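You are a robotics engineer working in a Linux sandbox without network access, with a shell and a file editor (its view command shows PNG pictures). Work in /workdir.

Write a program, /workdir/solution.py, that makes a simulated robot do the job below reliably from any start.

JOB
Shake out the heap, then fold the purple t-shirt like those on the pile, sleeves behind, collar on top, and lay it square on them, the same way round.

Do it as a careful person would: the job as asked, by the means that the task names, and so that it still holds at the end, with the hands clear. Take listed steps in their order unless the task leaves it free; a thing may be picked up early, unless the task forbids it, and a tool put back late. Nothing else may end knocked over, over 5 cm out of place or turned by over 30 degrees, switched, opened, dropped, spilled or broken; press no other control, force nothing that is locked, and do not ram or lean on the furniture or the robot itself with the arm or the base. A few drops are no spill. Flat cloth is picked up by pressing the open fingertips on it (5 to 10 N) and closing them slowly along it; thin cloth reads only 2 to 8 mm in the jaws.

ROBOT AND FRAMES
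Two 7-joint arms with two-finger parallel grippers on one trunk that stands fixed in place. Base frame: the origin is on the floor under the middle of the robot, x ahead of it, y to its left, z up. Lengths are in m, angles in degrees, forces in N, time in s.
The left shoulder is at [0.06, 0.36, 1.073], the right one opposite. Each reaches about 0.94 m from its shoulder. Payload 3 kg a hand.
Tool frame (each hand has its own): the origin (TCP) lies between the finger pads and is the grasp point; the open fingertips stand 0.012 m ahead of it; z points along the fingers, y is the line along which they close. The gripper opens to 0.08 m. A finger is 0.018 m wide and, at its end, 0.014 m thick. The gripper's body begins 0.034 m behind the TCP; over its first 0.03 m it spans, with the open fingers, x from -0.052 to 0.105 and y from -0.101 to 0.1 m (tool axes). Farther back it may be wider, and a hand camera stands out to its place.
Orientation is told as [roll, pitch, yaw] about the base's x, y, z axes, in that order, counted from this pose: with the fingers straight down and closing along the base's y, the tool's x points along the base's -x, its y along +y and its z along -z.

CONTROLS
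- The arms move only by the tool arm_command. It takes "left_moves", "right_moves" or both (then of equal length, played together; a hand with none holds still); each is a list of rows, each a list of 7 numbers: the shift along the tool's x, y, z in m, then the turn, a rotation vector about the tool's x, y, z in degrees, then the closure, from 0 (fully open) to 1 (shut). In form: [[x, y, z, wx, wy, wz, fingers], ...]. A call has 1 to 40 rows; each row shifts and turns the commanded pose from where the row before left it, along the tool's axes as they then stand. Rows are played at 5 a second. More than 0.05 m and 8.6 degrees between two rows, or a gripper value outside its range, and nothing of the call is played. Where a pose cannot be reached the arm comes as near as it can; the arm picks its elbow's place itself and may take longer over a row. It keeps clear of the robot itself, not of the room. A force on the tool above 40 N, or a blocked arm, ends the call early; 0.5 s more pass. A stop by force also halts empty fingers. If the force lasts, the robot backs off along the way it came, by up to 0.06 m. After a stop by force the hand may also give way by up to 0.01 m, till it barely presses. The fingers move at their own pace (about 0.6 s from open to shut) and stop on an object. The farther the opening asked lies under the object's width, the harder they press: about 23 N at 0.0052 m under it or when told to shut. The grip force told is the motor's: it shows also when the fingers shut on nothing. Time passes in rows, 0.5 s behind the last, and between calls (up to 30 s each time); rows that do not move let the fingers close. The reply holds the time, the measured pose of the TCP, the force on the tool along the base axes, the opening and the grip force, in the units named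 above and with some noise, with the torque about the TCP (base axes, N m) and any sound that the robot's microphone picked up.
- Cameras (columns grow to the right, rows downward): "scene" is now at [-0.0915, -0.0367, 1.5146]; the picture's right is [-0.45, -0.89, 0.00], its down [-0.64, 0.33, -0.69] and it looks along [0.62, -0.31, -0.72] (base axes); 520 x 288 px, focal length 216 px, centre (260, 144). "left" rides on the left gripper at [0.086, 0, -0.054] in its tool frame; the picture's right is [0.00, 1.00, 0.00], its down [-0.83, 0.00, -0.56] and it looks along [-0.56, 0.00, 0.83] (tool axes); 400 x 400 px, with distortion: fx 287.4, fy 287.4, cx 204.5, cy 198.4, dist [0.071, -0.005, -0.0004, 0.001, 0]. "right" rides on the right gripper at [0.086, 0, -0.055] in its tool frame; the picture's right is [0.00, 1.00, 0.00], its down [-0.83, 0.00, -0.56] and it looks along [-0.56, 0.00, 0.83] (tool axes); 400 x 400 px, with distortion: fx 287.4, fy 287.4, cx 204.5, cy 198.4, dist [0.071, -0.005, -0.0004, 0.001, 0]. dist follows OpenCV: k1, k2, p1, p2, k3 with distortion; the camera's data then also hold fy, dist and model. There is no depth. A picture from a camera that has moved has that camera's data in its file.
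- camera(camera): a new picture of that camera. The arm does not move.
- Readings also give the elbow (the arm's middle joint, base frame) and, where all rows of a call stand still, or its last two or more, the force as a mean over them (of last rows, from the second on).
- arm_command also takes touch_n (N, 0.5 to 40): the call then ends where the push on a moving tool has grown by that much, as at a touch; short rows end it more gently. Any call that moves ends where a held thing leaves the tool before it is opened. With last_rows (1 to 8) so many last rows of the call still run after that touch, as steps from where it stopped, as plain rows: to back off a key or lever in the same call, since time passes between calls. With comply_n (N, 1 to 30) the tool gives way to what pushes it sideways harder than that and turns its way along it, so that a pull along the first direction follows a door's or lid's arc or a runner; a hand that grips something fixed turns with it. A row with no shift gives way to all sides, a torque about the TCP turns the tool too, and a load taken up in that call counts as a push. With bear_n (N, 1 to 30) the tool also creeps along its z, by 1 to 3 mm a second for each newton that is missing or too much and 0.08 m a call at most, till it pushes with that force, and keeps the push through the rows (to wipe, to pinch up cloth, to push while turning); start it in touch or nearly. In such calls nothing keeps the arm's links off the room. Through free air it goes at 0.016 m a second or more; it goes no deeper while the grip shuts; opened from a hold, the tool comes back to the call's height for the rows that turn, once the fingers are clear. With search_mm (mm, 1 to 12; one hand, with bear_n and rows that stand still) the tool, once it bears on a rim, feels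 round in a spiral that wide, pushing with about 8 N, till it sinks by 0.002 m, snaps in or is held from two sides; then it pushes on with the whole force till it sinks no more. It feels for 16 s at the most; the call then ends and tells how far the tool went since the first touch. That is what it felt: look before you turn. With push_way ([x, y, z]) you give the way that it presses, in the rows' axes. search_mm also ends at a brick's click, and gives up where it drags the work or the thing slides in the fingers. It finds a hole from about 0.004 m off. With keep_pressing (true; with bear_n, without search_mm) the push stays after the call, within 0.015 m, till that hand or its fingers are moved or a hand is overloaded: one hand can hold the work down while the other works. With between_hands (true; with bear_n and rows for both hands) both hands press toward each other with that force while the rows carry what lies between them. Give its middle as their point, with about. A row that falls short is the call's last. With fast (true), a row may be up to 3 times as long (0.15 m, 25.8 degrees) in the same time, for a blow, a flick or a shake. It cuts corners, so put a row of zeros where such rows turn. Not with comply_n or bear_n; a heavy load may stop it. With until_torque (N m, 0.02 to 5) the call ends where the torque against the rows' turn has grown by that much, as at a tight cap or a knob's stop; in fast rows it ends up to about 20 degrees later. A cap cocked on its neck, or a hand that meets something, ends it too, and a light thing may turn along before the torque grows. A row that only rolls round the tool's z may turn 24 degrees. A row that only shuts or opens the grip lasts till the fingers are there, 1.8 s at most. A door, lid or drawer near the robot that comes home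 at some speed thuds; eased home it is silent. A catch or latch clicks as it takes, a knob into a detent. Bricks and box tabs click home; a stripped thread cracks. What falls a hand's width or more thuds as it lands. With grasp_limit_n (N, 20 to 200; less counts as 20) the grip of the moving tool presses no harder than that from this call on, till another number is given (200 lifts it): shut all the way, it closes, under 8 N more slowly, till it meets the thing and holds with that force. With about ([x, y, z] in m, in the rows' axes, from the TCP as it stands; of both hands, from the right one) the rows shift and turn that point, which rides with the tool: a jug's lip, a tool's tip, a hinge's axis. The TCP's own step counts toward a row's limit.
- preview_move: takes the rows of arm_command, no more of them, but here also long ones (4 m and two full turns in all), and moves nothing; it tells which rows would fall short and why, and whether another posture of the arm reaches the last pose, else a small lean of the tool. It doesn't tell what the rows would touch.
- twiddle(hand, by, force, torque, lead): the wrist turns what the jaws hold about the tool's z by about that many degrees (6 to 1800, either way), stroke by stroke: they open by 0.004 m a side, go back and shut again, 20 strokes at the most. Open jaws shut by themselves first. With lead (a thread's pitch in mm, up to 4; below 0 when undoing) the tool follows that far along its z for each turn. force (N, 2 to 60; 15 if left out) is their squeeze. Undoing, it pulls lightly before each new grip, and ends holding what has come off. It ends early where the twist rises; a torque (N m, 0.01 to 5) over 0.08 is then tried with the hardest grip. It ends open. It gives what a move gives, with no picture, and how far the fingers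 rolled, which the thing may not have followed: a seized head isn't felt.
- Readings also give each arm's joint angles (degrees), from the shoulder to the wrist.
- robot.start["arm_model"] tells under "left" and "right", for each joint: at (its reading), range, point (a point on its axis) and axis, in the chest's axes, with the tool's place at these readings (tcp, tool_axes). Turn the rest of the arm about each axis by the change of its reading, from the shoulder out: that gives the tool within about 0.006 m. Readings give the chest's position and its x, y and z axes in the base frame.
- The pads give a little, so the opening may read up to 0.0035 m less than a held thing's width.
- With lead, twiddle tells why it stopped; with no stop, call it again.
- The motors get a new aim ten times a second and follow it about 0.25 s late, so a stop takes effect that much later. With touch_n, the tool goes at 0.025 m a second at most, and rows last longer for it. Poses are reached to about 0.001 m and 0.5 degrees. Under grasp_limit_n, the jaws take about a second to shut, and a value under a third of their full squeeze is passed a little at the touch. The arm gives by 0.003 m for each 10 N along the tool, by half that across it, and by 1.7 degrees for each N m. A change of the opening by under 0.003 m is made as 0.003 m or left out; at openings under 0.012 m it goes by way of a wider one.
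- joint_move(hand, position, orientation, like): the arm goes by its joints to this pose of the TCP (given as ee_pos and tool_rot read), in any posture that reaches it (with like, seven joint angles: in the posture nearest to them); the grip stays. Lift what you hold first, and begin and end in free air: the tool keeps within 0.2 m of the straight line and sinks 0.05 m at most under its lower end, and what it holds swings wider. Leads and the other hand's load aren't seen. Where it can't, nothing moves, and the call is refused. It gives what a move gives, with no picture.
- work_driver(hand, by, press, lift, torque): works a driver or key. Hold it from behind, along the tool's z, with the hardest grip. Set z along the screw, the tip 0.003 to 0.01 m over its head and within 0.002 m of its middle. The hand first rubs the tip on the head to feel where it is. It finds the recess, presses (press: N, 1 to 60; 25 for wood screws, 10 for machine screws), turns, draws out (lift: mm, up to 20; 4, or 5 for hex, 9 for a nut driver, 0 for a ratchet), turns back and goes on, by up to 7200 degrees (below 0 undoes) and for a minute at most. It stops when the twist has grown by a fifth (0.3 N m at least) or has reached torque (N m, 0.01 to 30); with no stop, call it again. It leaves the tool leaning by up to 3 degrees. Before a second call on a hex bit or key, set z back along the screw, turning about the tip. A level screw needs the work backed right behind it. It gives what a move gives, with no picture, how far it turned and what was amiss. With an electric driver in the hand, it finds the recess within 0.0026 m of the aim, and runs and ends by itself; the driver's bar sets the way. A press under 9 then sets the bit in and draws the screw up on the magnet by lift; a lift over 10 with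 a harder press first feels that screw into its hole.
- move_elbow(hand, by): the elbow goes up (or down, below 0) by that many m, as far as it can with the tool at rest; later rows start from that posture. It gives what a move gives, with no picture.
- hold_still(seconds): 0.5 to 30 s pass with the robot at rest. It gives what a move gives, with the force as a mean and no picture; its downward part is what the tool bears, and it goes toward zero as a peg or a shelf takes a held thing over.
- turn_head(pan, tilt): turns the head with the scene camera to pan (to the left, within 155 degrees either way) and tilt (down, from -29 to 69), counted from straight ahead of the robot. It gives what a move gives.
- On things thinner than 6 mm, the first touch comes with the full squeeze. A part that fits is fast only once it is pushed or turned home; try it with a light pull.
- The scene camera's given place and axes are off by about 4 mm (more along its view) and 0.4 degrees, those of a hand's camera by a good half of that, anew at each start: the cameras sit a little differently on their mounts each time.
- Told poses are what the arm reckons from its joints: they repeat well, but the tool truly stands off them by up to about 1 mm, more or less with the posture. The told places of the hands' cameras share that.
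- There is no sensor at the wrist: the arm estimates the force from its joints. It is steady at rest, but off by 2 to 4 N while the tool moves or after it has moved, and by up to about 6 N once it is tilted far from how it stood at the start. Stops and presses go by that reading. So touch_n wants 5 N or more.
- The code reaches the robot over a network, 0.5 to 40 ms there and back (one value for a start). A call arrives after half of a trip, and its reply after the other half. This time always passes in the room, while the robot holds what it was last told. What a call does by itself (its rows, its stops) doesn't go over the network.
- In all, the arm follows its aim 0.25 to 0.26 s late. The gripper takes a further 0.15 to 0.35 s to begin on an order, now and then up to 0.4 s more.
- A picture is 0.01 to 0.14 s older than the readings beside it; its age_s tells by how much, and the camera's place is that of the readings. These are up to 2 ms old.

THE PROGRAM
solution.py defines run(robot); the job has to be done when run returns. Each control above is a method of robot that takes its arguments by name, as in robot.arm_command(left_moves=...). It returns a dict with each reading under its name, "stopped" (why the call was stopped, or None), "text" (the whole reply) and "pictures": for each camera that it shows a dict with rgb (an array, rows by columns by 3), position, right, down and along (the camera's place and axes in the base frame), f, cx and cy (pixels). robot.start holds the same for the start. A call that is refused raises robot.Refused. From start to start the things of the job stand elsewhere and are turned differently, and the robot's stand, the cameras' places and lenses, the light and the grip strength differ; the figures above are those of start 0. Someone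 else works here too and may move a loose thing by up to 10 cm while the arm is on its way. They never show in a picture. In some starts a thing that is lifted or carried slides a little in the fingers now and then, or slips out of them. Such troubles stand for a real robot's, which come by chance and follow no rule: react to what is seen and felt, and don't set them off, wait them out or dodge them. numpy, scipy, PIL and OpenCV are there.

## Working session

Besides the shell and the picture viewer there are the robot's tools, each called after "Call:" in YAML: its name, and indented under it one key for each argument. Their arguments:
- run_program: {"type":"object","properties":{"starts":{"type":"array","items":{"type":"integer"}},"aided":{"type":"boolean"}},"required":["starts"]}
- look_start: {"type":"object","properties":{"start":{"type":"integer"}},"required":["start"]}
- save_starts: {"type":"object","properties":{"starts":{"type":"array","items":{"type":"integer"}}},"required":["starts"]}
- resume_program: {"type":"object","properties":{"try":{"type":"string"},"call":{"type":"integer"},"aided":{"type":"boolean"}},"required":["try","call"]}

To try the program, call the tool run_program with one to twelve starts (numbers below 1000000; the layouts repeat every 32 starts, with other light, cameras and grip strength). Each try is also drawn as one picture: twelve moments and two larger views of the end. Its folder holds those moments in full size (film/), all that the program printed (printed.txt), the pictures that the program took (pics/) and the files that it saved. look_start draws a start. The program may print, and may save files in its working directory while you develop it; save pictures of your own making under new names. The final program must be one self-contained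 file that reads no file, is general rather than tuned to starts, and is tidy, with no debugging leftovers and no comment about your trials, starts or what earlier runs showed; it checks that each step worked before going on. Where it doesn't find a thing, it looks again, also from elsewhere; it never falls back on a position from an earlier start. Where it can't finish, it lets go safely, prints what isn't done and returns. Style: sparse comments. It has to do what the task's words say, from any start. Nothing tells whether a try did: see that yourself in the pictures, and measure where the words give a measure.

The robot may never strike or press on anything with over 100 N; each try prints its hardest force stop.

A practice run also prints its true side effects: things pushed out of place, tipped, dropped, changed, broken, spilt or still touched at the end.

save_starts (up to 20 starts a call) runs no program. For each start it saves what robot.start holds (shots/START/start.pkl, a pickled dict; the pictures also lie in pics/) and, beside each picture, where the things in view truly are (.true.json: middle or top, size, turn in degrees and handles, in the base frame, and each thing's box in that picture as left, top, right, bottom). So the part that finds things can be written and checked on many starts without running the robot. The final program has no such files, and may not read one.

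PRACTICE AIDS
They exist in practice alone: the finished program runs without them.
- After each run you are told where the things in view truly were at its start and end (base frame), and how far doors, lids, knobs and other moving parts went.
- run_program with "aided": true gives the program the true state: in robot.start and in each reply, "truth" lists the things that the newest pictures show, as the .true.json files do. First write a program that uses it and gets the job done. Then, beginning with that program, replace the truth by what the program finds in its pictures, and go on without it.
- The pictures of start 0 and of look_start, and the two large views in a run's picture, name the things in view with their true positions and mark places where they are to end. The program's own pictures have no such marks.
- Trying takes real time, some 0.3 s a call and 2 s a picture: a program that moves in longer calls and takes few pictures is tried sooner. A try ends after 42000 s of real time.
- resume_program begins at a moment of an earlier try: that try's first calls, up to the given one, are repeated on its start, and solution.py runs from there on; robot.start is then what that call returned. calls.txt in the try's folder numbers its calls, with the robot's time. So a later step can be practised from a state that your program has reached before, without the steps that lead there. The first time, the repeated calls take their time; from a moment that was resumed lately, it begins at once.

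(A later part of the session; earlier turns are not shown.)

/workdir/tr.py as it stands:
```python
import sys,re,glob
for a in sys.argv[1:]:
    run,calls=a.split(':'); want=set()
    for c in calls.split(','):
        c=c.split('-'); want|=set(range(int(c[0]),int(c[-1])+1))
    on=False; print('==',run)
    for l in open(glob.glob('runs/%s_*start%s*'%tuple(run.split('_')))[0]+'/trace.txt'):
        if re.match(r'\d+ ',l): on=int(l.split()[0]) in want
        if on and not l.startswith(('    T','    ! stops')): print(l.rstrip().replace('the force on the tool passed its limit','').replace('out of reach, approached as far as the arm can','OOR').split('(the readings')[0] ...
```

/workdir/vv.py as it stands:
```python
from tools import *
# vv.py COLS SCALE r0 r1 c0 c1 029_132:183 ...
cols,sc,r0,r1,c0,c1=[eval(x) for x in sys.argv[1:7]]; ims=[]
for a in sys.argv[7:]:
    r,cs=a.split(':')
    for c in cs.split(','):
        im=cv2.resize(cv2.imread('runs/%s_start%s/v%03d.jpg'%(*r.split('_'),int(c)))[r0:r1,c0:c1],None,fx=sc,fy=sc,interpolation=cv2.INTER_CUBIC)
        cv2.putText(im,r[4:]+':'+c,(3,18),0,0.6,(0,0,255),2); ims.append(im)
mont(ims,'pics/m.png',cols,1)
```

```bash
cd /workdir && (python3 tr.py 032_174:124-130; python3 tr.py 032_179:135-139; python3 tr.py 032_170:159-163; python3 tr.py 032_162:267-271) | grep -v '^    l \|^    T\|P t' | cut -c1-330; grep -h -A3 'push<fetch_pile' runs/032_*/trace.txt runs/029_*/trace.txt | grep '^    r' | cut -c1-140
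```

```text
== 032_174
124 229.5 drag<fetch_pile<stack 22:58:41
    r [0.6428,-0.5147,0.8318] [-0,-18,-27] F [-0.5,1,0.6] w 0.08 0.1 e [0.27,-0.41,1.31] q [-10,28,-5,127,-12,8,24]
# expect Frame([0.6428,-0.5623],0.0)
125 231.0 search<see_pile<drag 22:58:43
    r [0.5892,-0.5448,1.115] [0,15,-19] F [-1,1.3,1.4] w 0.08 0.1 e [0.19,-0.41,1.37] q [-22,10,3,96,-0,89,0]
126 231.0 look<search<see_pile ['right']
    P y [0.66, -0.573, 0.765] 1.0
# pile Frame([0.652,-0.57],0.0) [0.344,0.272]
127 237.6 push<fetch_pile<stack 22:58:53 stopped in row 30 (right hand):  at 40 N 
    r [0.6439,-0.6968,0.7538] [1,-6,32] F [-0.7,0.8,1.6] w 0.08 0.1 e [0.3,-0.52,1.22] q [-34,48,3,97,7,33,-70]
128 239.1 push<fetch_pile<stack 22:58:54
    r [0.6322,-0.7077,0.8738] [0,-6,32] F [-0.8,1.3,0.7] w 0.08 0.0 e [0.26,-0.5,1.29] q [-35,34,3,101,6,43,-69]
# expect Frame([0.8079,-0.5053],45.0)
129 240.6 search<see_pile<push 22:58:56
    r [0.7263,-0.4891,1.116] [-0,12,-11] F [-0.5,1.3,0.5] w 0.08 0.0 e [0.3,-0.4,1.29] q [-10,34,-2,61,1,97,-0]
130 240.6 look<search<see_pile ['right']
    P y [0.777, -0.533, 0.765] 31.0
# pile Frame([0.7711,-0.5349],31.7) [0.3458,0.2744]
== 032_179
135 251.7 look<search<see_pile ['right']
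    P y [0.621, -0.562, 0.768] 3.0
# pile Frame([0.6112,-0.5626],3.4) [0.3467,0.2763]
136 258.2 push<fetch_pile<stack 23:16:16 stopped in row 30 (right hand):  at 40 N 
    r [0.5811,-0.6898,0.7555] [1,-6,30] F [0.5,-1.1,2.3] w 0.0797 0.1 e [0.28,-0.51,1.26] q [-35,41,2,111,10,26,-73]
137 259.5 push<fetch_pile<stack 23:16:17
    r [0.5705,-0.7007,0.8757] [0,-6,30] F [-0.3,-0.3,2.4] w 0.0797 0.0 e [0.23,-0.48,1.32] q [-36,26,2,115,9,38,-72]
# expect Frame([0.7622,-0.4899],48.0)
138 261.1 search<see_pile<push 23:16:19
    r [0.7055,-0.4797,1.119] [-0,15,-10] F [-1.7,0.4,0.2] w 0.0797 0.1 e [0.29,-0.4,1.3] q [-10,32,-0,64,-0,99,-0]
139 261.1 look<search<see_pile ['right']
    P y [0.72, -0.529, 0.768] 28.0
# pile Frame([0.7126,-0.5325],29.1) [0.3499,0.2772]
== 032_170
159 310.3 look<search<see_pile ['right']
    P y [0.579, -0.557, 0.774] 0.0
# pile Frame([0.572,-0.557],0.0) [0.348,0.274]
160 315.3 push<fetch_pile<stack 23:44:25 stopped in row 22 (right hand):  at 40 N 
    r [0.4793,-0.6726,0.7671] [0,-7,18] F [-0.3,-0.6,3.1] w 0.08 0.0 e [0.24,-0.49,1.31] q [-35,29,-0,132,22,16,-74]
161 316.6 push<fetch_pile<stack 23:44:27
    r [0.4677,-0.684,0.8877] [0,-7,18] F [-1.3,0,1] w 0.08 0.1 e [0.18,-0.44,1.37] q [-33,12,-6,136,14,30,-68]
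# expect Frame([0.7275,-0.4928],44.9)
162 318.1 search<see_pile<push 23:44:28
    r [0.672,-0.4814,1.125] [-0,15,-12] F [-0.7,-1.3,0.9] w 0.08 0.1 e [0.26,-0.4,1.33] q [-11,24,-0,76,0,96,0]
163 318.1 look<search<see_pile ['right']
    P y [0.644, -0.541, 0.774] 19.0
# pile Frame([0.6398,-0.5438],19.5) [0.3519,0.2782]
== 032_162
267 533.1 look<search<see_pile ['right']
    P y [0.515, -0.406, 0.773] 52.0
# pile Frame([0.5235,-0.4222],53.0) [0.3374,0.3083]
# plan 0.3625 [[270,0.2961,-150.6]]
268 540.8 push<slide_pile<return_pile 00:44:32 stopped in row 33 (right hand):  at 40 N 
    r [0.6353,-0.4125,0.7677] [-0,-7,-67] F [-0.4,1.4,-0.5] w 0.0796 0.0 e [0.3,-0.47,1.27] q [-33,39,26,118,-47,31,96]
269 542.6 push<slide_pile<return_pile 00:44:45
    r [0.6275,-0.3996,0.8873] [-0,-7,-66] F [-2.2,0.8,1.9] w 0.0796 0.0 e [0.23,-0.44,1.34] q [-41,23,38,124,-32,40,87]
# expect Frame([0.6137,-0.5191],32.9)
270 544.1 search<see_pile<push 00:44:46
    r [0.5582,-0.5036,1.124] [0,15,-16] F [-0.6,0.4,-0.4] w 0.0796 0.1 e [0.15,-0.4,1.38] q [-61,4,47,105,-2,88,2]
271 547.0 unwind<search<see_pile 00:44:48
    r [0.5581,-0.5034,1.125] [0,15,-16] F [0.5,0.4,0] w 0.0796 0.0 e [0.15,-0.39,1.39] q [-21,3,5,105,-0,88,0]
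    r [0.6829,-0.674,0.7677] [1,-6,52] F [-1.1,0.5,0.7] w 0.0801 0.0 e [0.31,-0.51,1.21] q [-33,50,6,89,3,40,-84]
    r [0.8576,-0.5698,0.9011] [-13,-4,91] F [-1.1,1.7,0.1] w 0.0801 0.0 e [0.36,-0.47,1.16] q [-24,60,14,55,-6,55,-106]
    r [0.6573,-0.6982,0.7602] [0,-7,51] F [-3.8,0,-0.1] w 0.08 0.0 e [0.31,-0.52,1.22] q [-34,50,4,92,7,38,-87]
    r [0.8179,-0.6211,0.8864] [-6,-6,85] F [2.8,-0.5,0.1] w 0.08 0.1 e [0.35,-0.48,1.16] q [-26,60,10,54,-2,63,-104]
    r [0.6265,-0.673,0.7599] [1,-7,50] F [-0.5,-0.2,-1.3] w 0.0797 0.1 e [0.31,-0.48,1.24] q [-23,44,-7,102,20,34,-95]
    r [0.7747,-0.6128,0.8818] [1,-7,80] F [-0.4,0.9,-1.2] w 0.0797 0.0 e [0.34,-0.46,1.2] q [-20,52,-2,66,10,64,-105]
    r [0.6576,-0.6761,0.759] [0,-7,52] F [-1,0.4,1.3] w 0.0797 0.3 e [0.32,-0.5,1.22] q [-28,48,-1,95,12,37,-91]
    r [0.802,-0.6103,0.8811] [0,-7,82] F [1,0.7,-0.5] w 0.0797 0.1 e [0.35,-0.48,1.16] q [-23,60,5,53,2,69,-103]
    r [0.7303,-0.6487,0.7594] [0,-7,58] F [-2.2,-0.8,0.6] w 0.0801 0.1 e [0.33,-0.51,1.18] q [-30,57,7,78,1,44,-85]
    r [0.8787,-0.5502,0.8957] [-18,-2,93] F [-1.4,0.2,0] w 0.0801 0.0 e [0.36,-0.46,1.15] q [-22,61,15,54,-6,49,-106]
    r [0.6568,-0.6569,0.7553] [1,-7,52] F [-0.8,-0.6,0.1] w 0.0801 0.1 e [0.32,-0.48,1.23] q [-24,47,-4,97,16,36,-91]
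    r [0.8001,-0.5937,0.8775] [0,-7,81] F [0,-0.7,0.5] w 0.0801 0.0 e [0.35,-0.46,1.17] q [-19,57,0,58,8,67,-104]
    r [0.4793,-0.6726,0.7671] [0,-7,18] F [-0.3,-0.6,3.1] w 0.08 0.0 e [0.24,-0.49,1.31] q [-35,29,-0,132,22,16,-74]
    r [0.4677,-0.684,0.8877] [0,-7,18] F [-1.3,0,1] w 0.08 0.1 e [0.18,-0.44,1.37] q [-33,12,-6,136,14,30,-68]
    r [0.7106,-0.5609,0.7626] [0,-7,71] F [-0.7,-2.8,2.4] w 0.08 0.0 e [0.34,-0.43,1.22] q [-13,49,-6,92,18,40,-102]
    r [0.7722,-0.5321,0.8844] [0,-7,86] F [-0.3,-0.5,0.8] w 0.08 0.1 e [0.34,-0.42,1.23] q [-11,46,-5,77,13,59,-108]
    r [0.7421,-0.6626,0.7627] [1,-7,55] F [-1.9,0.2,-0.7] w 0.08 0.2 e [0.33,-0.52,1.16] q [-34,60,12,72,-5,48,-79]
    r [0.8952,-0.572,0.9075] [-26,-1,90] F [2.2,1.1,-1.2] w 0.08 0.0 e [0.36,-0.48,1.15] q [-26,62,20,56,-13,39,-102]
    r [0.6439,-0.6968,0.7538] [1,-6,32] F [-0.7,0.8,1.6] w 0.08 0.1 e [0.3,-0.52,1.22] q [-34,48,3,97,7,33,-70]
    r [0.6322,-0.7077,0.8738] [0,-6,32] F [-0.8,1.3,0.7] w 0.08 0.0 e [0.26,-0.5,1.29] q [-35,34,3,101,6,43,-69]
    r [0.7818,-0.5104,0.7541] [0,-7,83] F [-0.9,-1.6,1.1] w 0.08 0.0 e [0.37,-0.44,1.16] q [-15,60,3,73,6,48,-100]
    r [0.7931,-0.5285,0.8766] [0,-7,86] F [0,0.7,0.3] w 0.08 0.1 e [0.34,-0.44,1.21] q [-17,51,4,70,4,61,-103]
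    r [0.5811,-0.6898,0.7555] [1,-6,30] F [0.5,-1.1,2.3] w 0.0797 0.1 e [0.28,-0.51,1.26] q [-35,41,2,111,10,26,-73]
    r [0.5705,-0.7007,0.8757] [0,-6,30] F [-0.3,-0.3,2.4] w 0.0797 0.0 e [0.23,-0.48,1.32] q [-36,26,2,115,9,38,-72]
    r [0.7474,-0.5208,0.7568] [0,-7,82] F [-0.1,-2.6,2.5] w 0.0797 0.1 e [0.35,-0.44,1.19] q [-16,54,2,84,7,43,-102]
    r [0.7752,-0.5196,0.8797] [-0,-7,89] F [-1.8,-0.5,-0.9] w 0.0797 0.1 e [0.33,-0.44,1.23] q [-17,46,4,78,4,58,-106]
    r [0.6944,-0.6805,0.7606] [0,-7,54] F [-1.2,-0.9,-0.3] w 0.0799 0.1 e [0.32,-0.52,1.19] q [-34,54,8,85,1,42,-85]
    r [0.8634,-0.5728,0.8957] [-14,-3,93] F [-1.1,-0.4,-1.3] w 0.0799 0.1 e [0.36,-0.47,1.16] q [-24,61,16,54,-8,54,-107]
    r [0.6465,-0.7095,0.7536] [0,-7,49] F [-1.1,-2.2,0.3] w 0.08 0.0 e [0.33,-0.48,1.21] q [-21,51,-12,92,26,39,-98]
    r [0.7948,-0.6499,0.8776] [-2,-6,80] F [-0.4,0.5,0.4] w 0.08 0.0 e [0.35,-0.47,1.16] q [-19,60,-8,53,14,67,-108]
    r [0.709,-0.6614,0.7696] [0,-7,54] F [0.3,-0.4,0] w 0.08 0.1 e [0.34,-0.48,1.2] q [-23,53,-3,84,13,43,-88]
    r [0.8645,-0.5739,0.9038] [-14,-4,88] F [1.9,-0.2,-0.8] w 0.08 0.0 e [0.36,-0.45,1.16] q [-19,60,5,54,4,54,-107]
    r [0.634,-0.6919,0.7538] [0,-7,51] F [-1.6,-0.6,0.4] w 0.08 0.1 e [0.33,-0.47,1.22] q [-19,48,-12,97,27,37,-100]
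    r [0.8109,-0.5969,0.8774] [-2,-6,88] F [0.2,0.9,-1.2] w 0.08 0.1 e [0.36,-0.45,1.16] q [-16,60,-6,54,13,67,-112]
    r [0.7032,-0.6659,0.7631] [0,-7,54] F [-1.7,-2.3,1.6] w 0.0796 0.0 e [0.35,-0.46,1.19] q [-16,54,-12,84,25,44,-96]
    r [0.8404,-0.597,0.8948] [-10,-5,85] F [0.2,2.4,-0.1] w 0.0796 0.0 e [0.36,-0.45,1.16] q [-15,59,-6,54,14,59,-108]
    r [0.7033,-0.6516,0.7607] [0,-7,56] F [1,-1,-1] w 0.08 0.1 e [0.33,-0.48,1.2] q [-23,52,-3,86,14,42,-91]
    r [0.8407,-0.5759,0.8905] [-8,-5,87] F [2,-1.2,0.8] w 0.08 0.1 e [0.36,-0.45,1.16] q [-18,60,1,54,7,61,-106]
    r [0.7481,-0.6653,0.7622] [0,-7,54] F [0,-1,1] w 0.0797 0.1 e [0.34,-0.52,1.15] q [-32,62,11,70,-3,48,-80]
    r [0.9,-0.5745,0.9098] [-28,-0,90] F [-0.6,0,1.7] w 0.0797 0.1 e [0.36,-0.47,1.15] q [-26,62,19,57,-12,36,-103]
    r [0.6213,-0.7164,0.754] [0,-6,46] F [-1.7,-2.4,0.4] w 0.08 0.1 e [0.32,-0.48,1.22] q [-21,48,-13,97,27,37,-98]
    r [0.7677,-0.6701,0.8757] [0,-7,74] F [0.7,-0.4,-1.4] w 0.08 0.0 e [0.34,-0.48,1.18] q [-20,57,-8,60,15,66,-106]
    r [0.6333,-0.6983,0.756] [0,-7,49] F [-0.8,0.3,-0.2] w 0.08 0.0 e [0.33,-0.47,1.22] q [-19,48,-13,97,28,37,-99]
    r [0.7936,-0.6294,0.878] [-0,-7,81] F [-0.7,0.8,-0.6] w 0.08 0.1 e [0.36,-0.46,1.16] q [-17,60,-8,54,15,69,-108]
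    r [0.6437,-0.6721,0.7705] [0,-7,50] F [-1.7,-1.9,1] w 0.08 0.0 e [0.32,-0.46,1.24] q [-17,46,-13,99,26,37,-98]
    r [0.8178,-0.5827,0.8944] [-2,-6,87] F [-0.7,-0.5,0.8] w 0.08 0.0 e [0.36,-0.45,1.17] q [-15,59,-5,53,12,68,-109]
    r [0.6207,-0.7003,0.7663] [0,-7,50] F [0.1,-0.9,1.2] w 0.08 0.1 e [0.32,-0.47,1.24] q [-20,46,-13,100,27,37,-101]
    r [0.7656,-0.6413,0.888] [0,-7,79] F [0.3,-0.7,-0.7] w 0.08 0.1 e [0.34,-0.46,1.2] q [-18,52,-9,66,15,65,-109]
    r [0.6406,-0.6665,0.7665] [1,-7,48] F [-2.5,-1.8,-1.4] w 0.0799 0.0 e [0.33,-0.45,1.23] q [-14,46,-16,100,31,38,-99]
    r [0.8073,-0.5944,0.889] [0,-7,82] F [-1.2,0.6,-2.6] w 0.0799 0.0 e [0.36,-0.45,1.16] q [-14,60,-10,53,17,70,-107]
```

```bash
cd /workdir && python3 vv.py 6 1.8 170 360 140 305 032_161:109 032_162:223 032_163:179 032_165:139 032_167:134 032_169:136 032_170:150 032_172:100 032_174:117 032_179:126 032_180:129; cp pics/m.png pics/m2.png;  python3 vv.py 6 1.3 170 370 210 440 032_161:98 032_162:212 032_163:168 032_165:128 032_167:123 032_169:124 032_170:139 032_172:88 032_174:106 032_179:115 032_180:118 032_176:94; python3 -c "
import cv2,numpy as np
a,b=cv2.imread('pics/m.png'),cv2.imread('pics/m2.png'); b=cv2.resize(b,(a.shape[1],int(b.shape[0]*a.shape[1]/b.shape[1]))); cv2.imwrite('pics/m.png',np.vstack([a,b]))"; grep -h -A2 ' double_back<fold' runs/032_*/trace.txt | grep '^    [lr]' | awk '{printf "%s %s  ",$1,$7} NR%4==0{print ""}'
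```

```text
l 0.0031  r 0.0039  l 0.0031  r 0.0039  
l 0.0042  r 0.0034  l 0.0042  r 0.0034  
l 0.0038  r 0.0027  l 0.0038  r 0.0027  
l 0.0046  r 0.0054  l 0.0046  r 0.0056  
l 0.0039  r 0.0024  l 0.0039  r 0.0024  
l 0.0039  r 0.0033  l 0.0039  r 0.0033  
l 0.0047  r 0.0019  l 0.0047  r 0.0019  
l 0.004  r 0.0034  l 0.004  r 0.0034  
l 0.004  r 0.003  l 0.004  r 0.003  
l 0.0038  r 0.0029  l 0.0041  r 0.0029  
l 0.0036  r 0.0037  l 0.0036  r 0.0037  
l 0.0066  r 0.004  l 0.0063  r 0.004  
```

View /workdir/pics/m.png

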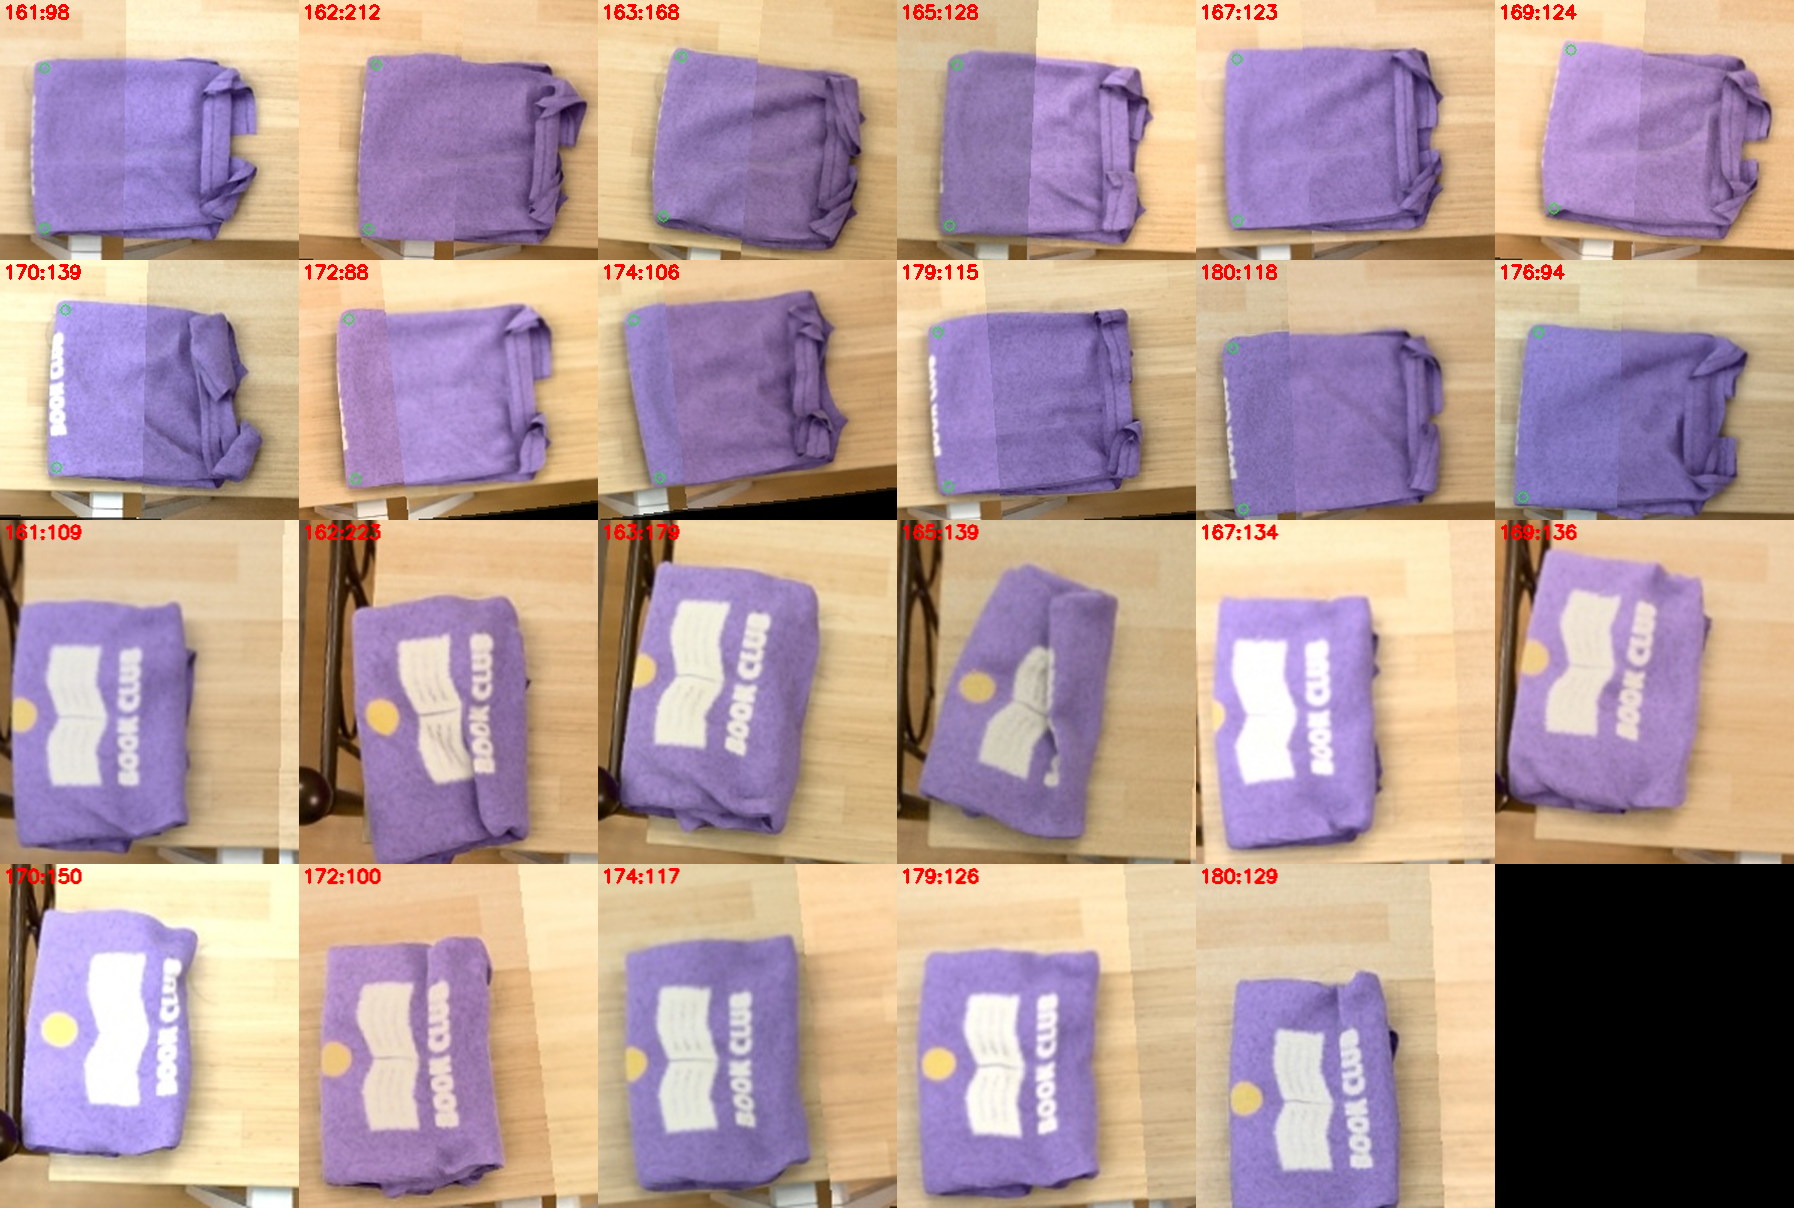

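```bash
cd /workdir && wc -l dev/*.py && cat dev/base.py
```

```text
   256 dev/base.py
   187 dev/base_old.py
    16 dev/col.py
    43 dev/dbg.py
    19 dev/e1.py
    59 dev/e2.py
    37 dev/e3.py
    12 dev/e4.py
   151 dev/e5.py
    31 dev/e6.py
   673 dev/job.py
   417 dev/job_old.py
    50 dev/pile.py
   123 dev/shirt.py
   103 dev/vis.py
    15 dev/x1.py
    37 dev/x2.py
    31 dev/x3.py
    23 dev/x4.py
    21 dev/x5.py
     3 dev/x6.py
    27 dev/x7.py
    11 dev/x8.py
  2345 total
import contextlib

import cv2
import numpy as np
from scipy import ndimage, optimize
from scipy.spatial.transform import Rotation as Rot

HANDS = ("left", "right")
OTHER = {"left": "right", "right": "left"}
SIDE = {"left": 1.0, "right": -1.0}
SHOULDER = {h: np.array([0.06, 0.36 * SIDE[h], 1.073]) for h in HANDS}
DOWN = np.diag([-1.0, 1.0, -1.0])
UP = np.array([0.0, 0.0, 1.0])
TIP = 0.012
CELL = 0.002
REACH = 0.695
PATIENCE = 1200
PILE = np.array([0.345, 0.275])
BEND = (300, 260)
PALM = np.array([(x, y, -0.034) for x, side in ((-0.052, 0.025), (-0.03, 0.101), (0.03, 0.101), (0.07, 0.025), (0.105, 0.025))
                 for y in np.linspace(-side, side, 9)])


class Trouble(Exception):
    pass


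def unit(v):
    v = np.asarray(v, float)
    return v / (np.linalg.norm(v) + 1e-12)


def at(xy, z):
    return np.array([xy[0], xy[1], z], float)


def way(degrees):
    return np.array([np.cos(np.radians(degrees)), np.sin(np.radians(degrees))])


def bearing(v):
    return float(np.degrees(np.arctan2(v[1], v[0])))


def wrap(degrees):
    return (degrees + 180.0) % 360.0 - 180.0


def rpy(roll=0, pitch=0, yaw=0):
    return Rot.from_euler("xyz", [roll, pitch, yaw], degrees=True).as_matrix() @ DOWN


def aim(heading, tilt=0.0, roll=0.0):
    """Fingers raised by tilt from straight down toward heading, then rolled about themselves."""
    return Rot.from_euler("zyz", [roll, -tilt, heading], degrees=True).as_matrix() @ DOWN


def azimuth(hand, p):
    return bearing(np.asarray(p)[:2] - SHOULDER[hand][:2])


def stretch(hand, p, R):
    """Distance from the shoulder to the wrist for this pose of the tool."""
    v = np.asarray(p) - 0.207 * R[..., 2] - SHOULDER[hand]
    along = np.sum(v * R[..., 2], -1)
    return np.hypot(along, np.sqrt(abs(np.sum(v * v, -1) - along ** 2)) - 0.088)


def lean(hand, p, R, reach=REACH):
    """R, leant outward from the shoulder as little as brings p within reach."""
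    if stretch(hand, p, R) <= reach:
        return R
    axis = at(way(azimuth(hand, p) - 90), 0)
    options = Rot.from_rotvec(np.radians(np.arange(110))[:, None] * axis).as_matrix() @ R
    lengths = stretch(hand, p, options)
    return options[np.argmax((lengths <= reach) | (np.diff(lengths, append=9) > -0.0003))]


def wrist_turn(hand, p, heading):
    """How far this heading turns the last joint from the middle of its range."""
    return wrap(heading - azimuth(hand, p) + 45 * SIDE[hand])


def to_angles(hand, p, R):
    """The swing of the fingers from straight down (two numbers) and their heading, unwrapped for the wrist."""
    swing = unit(np.cross(-UP, R[:, 2])) * np.degrees(np.arccos(np.clip(-R[2, 2], -1, 1)))
    heading = bearing(-Rot.from_rotvec(-swing, degrees=True).apply(R[:, 0]))
    return at(swing, wrist_turn(hand, p, heading) + azimuth(hand, p) - 45 * SIDE[hand])


def from_angles(angles):
    return Rot.from_rotvec(at(angles, 0), degrees=True).as_matrix() @ aim(angles[2])


class Frame:
    """Level axes: the first runs along heading, the second to the right of it."""

    def __init__(self, origin, heading):
        self.origin, self.heading = np.asarray(origin, float)[:2], heading
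        self.axes = np.array([way(heading), way(heading - 90)])

    def place(self, points):
        return self.origin + np.asarray(points, float) @ self.axes

    def local(self, points):
        return (np.asarray(points, float)[..., :2] - self.origin) @ self.axes.T


def project(pic, points):
    d = np.asarray(points, float) - pic["position"]
    z = np.maximum(d @ pic["along"], 1e-3)
    x, y = d @ pic["right"] / z, d @ pic["down"] / z
    if "dist" in pic:
        k1, k2, p1, p2, _ = pic["dist"]
        r = np.minimum(x * x + y * y, 3.0)
        k = 1 + k1 * r + k2 * r * r
        x, y = x * k + 2 * p1 * x * y + p2 * (r + 2 * x * x), y * k + p1 * (r + 2 * y * y) + 2 * p2 * x * y
    return np.stack([pic["cx"] + pic["f"] * x, pic["cy"] + pic.get("fy", pic["f"]) * y], -1)


def rays(pic, pixels):
    uv = np.asarray(pixels, float).reshape(-1, 1, 2)
    K = np.array([[pic["f"], 0, pic["cx"]], [0, pic.get("fy", pic["f"]), pic["cy"]], [0, 0, 1]])
    n = cv2.undistortPoints(uv, K, np.asarray(pic.get("dist", np.zeros(5)), float)).reshape(-1, 2)
    d = n[:, :1] * pic["right"] + n[:, 1:] * pic["down"] + pic["along"]
    return d / np.linalg.norm(d, axis=1, keepdims=True)


def on_plane(pic, pixels, point, normal=UP):
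    d = rays(pic, pixels)
    return pic["position"] + d * (np.dot(point - pic["position"], normal) / (d @ normal))[:, None]


def purple(rgb):
    r, g, b = np.moveaxis(cv2.GaussianBlur(rgb, (3, 3), 0).astype(np.float32) + 4, -1, 0)
    return (b > 1.13 * g) & (r > 0.98 * g) & (r < 1.15 * b)


def largest(mask):
    labels, n = ndimage.label(mask)
    if n == 0:
        return mask
    return labels == 1 + np.argmax(np.bincount(labels.ravel())[1:])


def pixels(mask):
    return np.argwhere(mask)[:, ::-1].astype(float)


class Arms:
    def __init__(self, robot):
        self.robot = robot
        self.state = dict(robot.start)
        self.closure = {h: 1.0 if self.width(h) < 0.025 else 1 - self.width(h) / 0.08 for h in HANDS}

    def note(self, reply):
        self.state.update(reply)
        return reply

    def pos(self, hand):
        return np.array(self.state[hand + "_ee_pos"], float)

    def rot(self, hand):
        return rpy(*self.state[hand + "_tool_rot"])

    def width(self, hand):
        return self.state[hand + "_width"]

    def span(self):
        return np.linalg.norm(self.pos("left") - self.pos("right"))

    def force(self, hand):
        return np.array(self.state[hand + "_contact_force"], float)

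    def look(self, camera):
        pic = dict(self.note(self.robot.camera(camera=camera))["pictures"][camera])
        if camera in HANDS:
            pic["fingers"] = finger_corners(self.pos(camera), self.rot(camera), self.width(camera))
        return pic

    def play(self, tracks, **options):
        """Plays a list of (position, rotation, closure) for each hand, five a second, and checks the arrival."""
        rows = {}
        for hand, track in tracks.items():
            p, R = self.pos(hand), self.rot(hand)
            rows[hand] = []
            for q, S, closure in track:
                turn = Rot.from_matrix(R.T @ S).as_rotvec(degrees=True)
                rows[hand].append([*map(float, R.T @ (q - p)), *map(float, turn), float(np.clip(closure, 0, 1))])
                if np.linalg.norm(q - p) > 0.049 or np.linalg.norm(turn) > 8.5:
                    options["fast"] = True
                p, R = q, S
                self.closure[hand] = closure
        for i in range(0, len(next(iter(rows.values()))), 40):
            reply = self.note(self.robot.arm_command(**{h + "_moves": r[i:i + 40] for h, r in rows.items()}, **options))
            if "touch_n" in options:
                return reply
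            if reply["stopped"]:
                raise Trouble(reply["stopped"])
            for hand, track in tracks.items():
                miss = self.pos(hand) - track[:i + 40][-1][0]
                if np.linalg.norm(miss) > (0.05 if "bear_n" in options else 0.025):
                    raise Trouble(f"the {hand} hand fell short")
        return reply

    def path(self, *legs, **options):
        """Each leg gives (position, rotation, closure) for its hands; what is left out stays."""
        hands = [h for h in HANDS if any(h in leg for leg in legs)]
        now = {h: (self.pos(h), self.rot(h), self.closure[h]) for h in hands}
        tracks = {h: [] for h in hands}
        for leg in legs:
            count, ends = leg.get("rows", 1), {}
            for h in hands:
                goal = [old if new is None else new for old, new in zip(now[h], [*leg.get(h, ()), None, None, None])]
                ends[h] = [np.r_[p, to_angles(h, p, R), c] for p, R, c in (now[h], goal)]
                change = ends[h][1] - ends[h][0]
                count = max(count, 5 * np.linalg.norm(change[:3]) / leg.get("speed", 0.4),
                            5 * np.linalg.norm(change[3:6]) / leg.get("spin", 75.0))
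            share = np.linspace(0, 1, int(np.ceil(count)) + 1)[1:]
            eased = share - leg.get("ease", 0.6) * np.sin(2 * np.pi * share) / (2 * np.pi)
            for h, (first, last) in ends.items():
                tracks[h] += [(v[:3], lean(h, v[:3], from_angles(v[3:6]), REACH + 0.012), v[6])
                              for v in first + eased[:, None] * (last - first)]
                now[h] = tracks[h][-1]
        return self.play(tracks, **options)

    def raise_elbows(self):
        """Brings back an elbow that has swung out to the side."""
        for hand in HANDS:
            wrist = self.pos(hand) - 0.207 * self.rot(hand)[:, 2]
            if abs((self.state[hand + "_elbow"] - SHOULDER[hand])[:2] @ way(azimuth(hand, wrist) + 90)) > 0.09:
                try:
                    self.note(self.robot.move_elbow(hand=hand, by=0.3))
                except self.robot.Refused:
                    dbg("elbow refused", sys.exc_info()[1])  #D
                    pass

    def unwind(self, hand, swing=0, slack=22):
        """Gives an empty arm its plain posture back, the upper arm twisted outward by swing."""
        angles = self.state[hand + "_joint angles"]
        if abs(angles[2] - swing) > slack:
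            like = [-SIDE[hand] * azimuth(hand, self.pos(hand)) - swing, 0, swing, angles[3], 0, *angles[5:]]
            try:
                self.note(self.robot.joint_move(hand=hand, position=self.state[hand + "_ee_pos"],
                                                orientation=self.state[hand + "_tool_rot"], like=like))
            except self.robot.Refused:
                dbg("unwind refused", sys.exc_info()[1])  #D
                pass

    def move(self, **leg):
        return self.path(leg)

    def grip(self, hands, closures, **options):
        """Steps the fingers through the closures; the tool rocks a little so that no row waits for them."""
        return self.play({h: [(self.pos(h) + 0.001 * self.rot(h)[:, 0] * ((i + 1) % 2), self.rot(h), c)
                              for i, c in enumerate(closures)] for h in hands}, **options)
```

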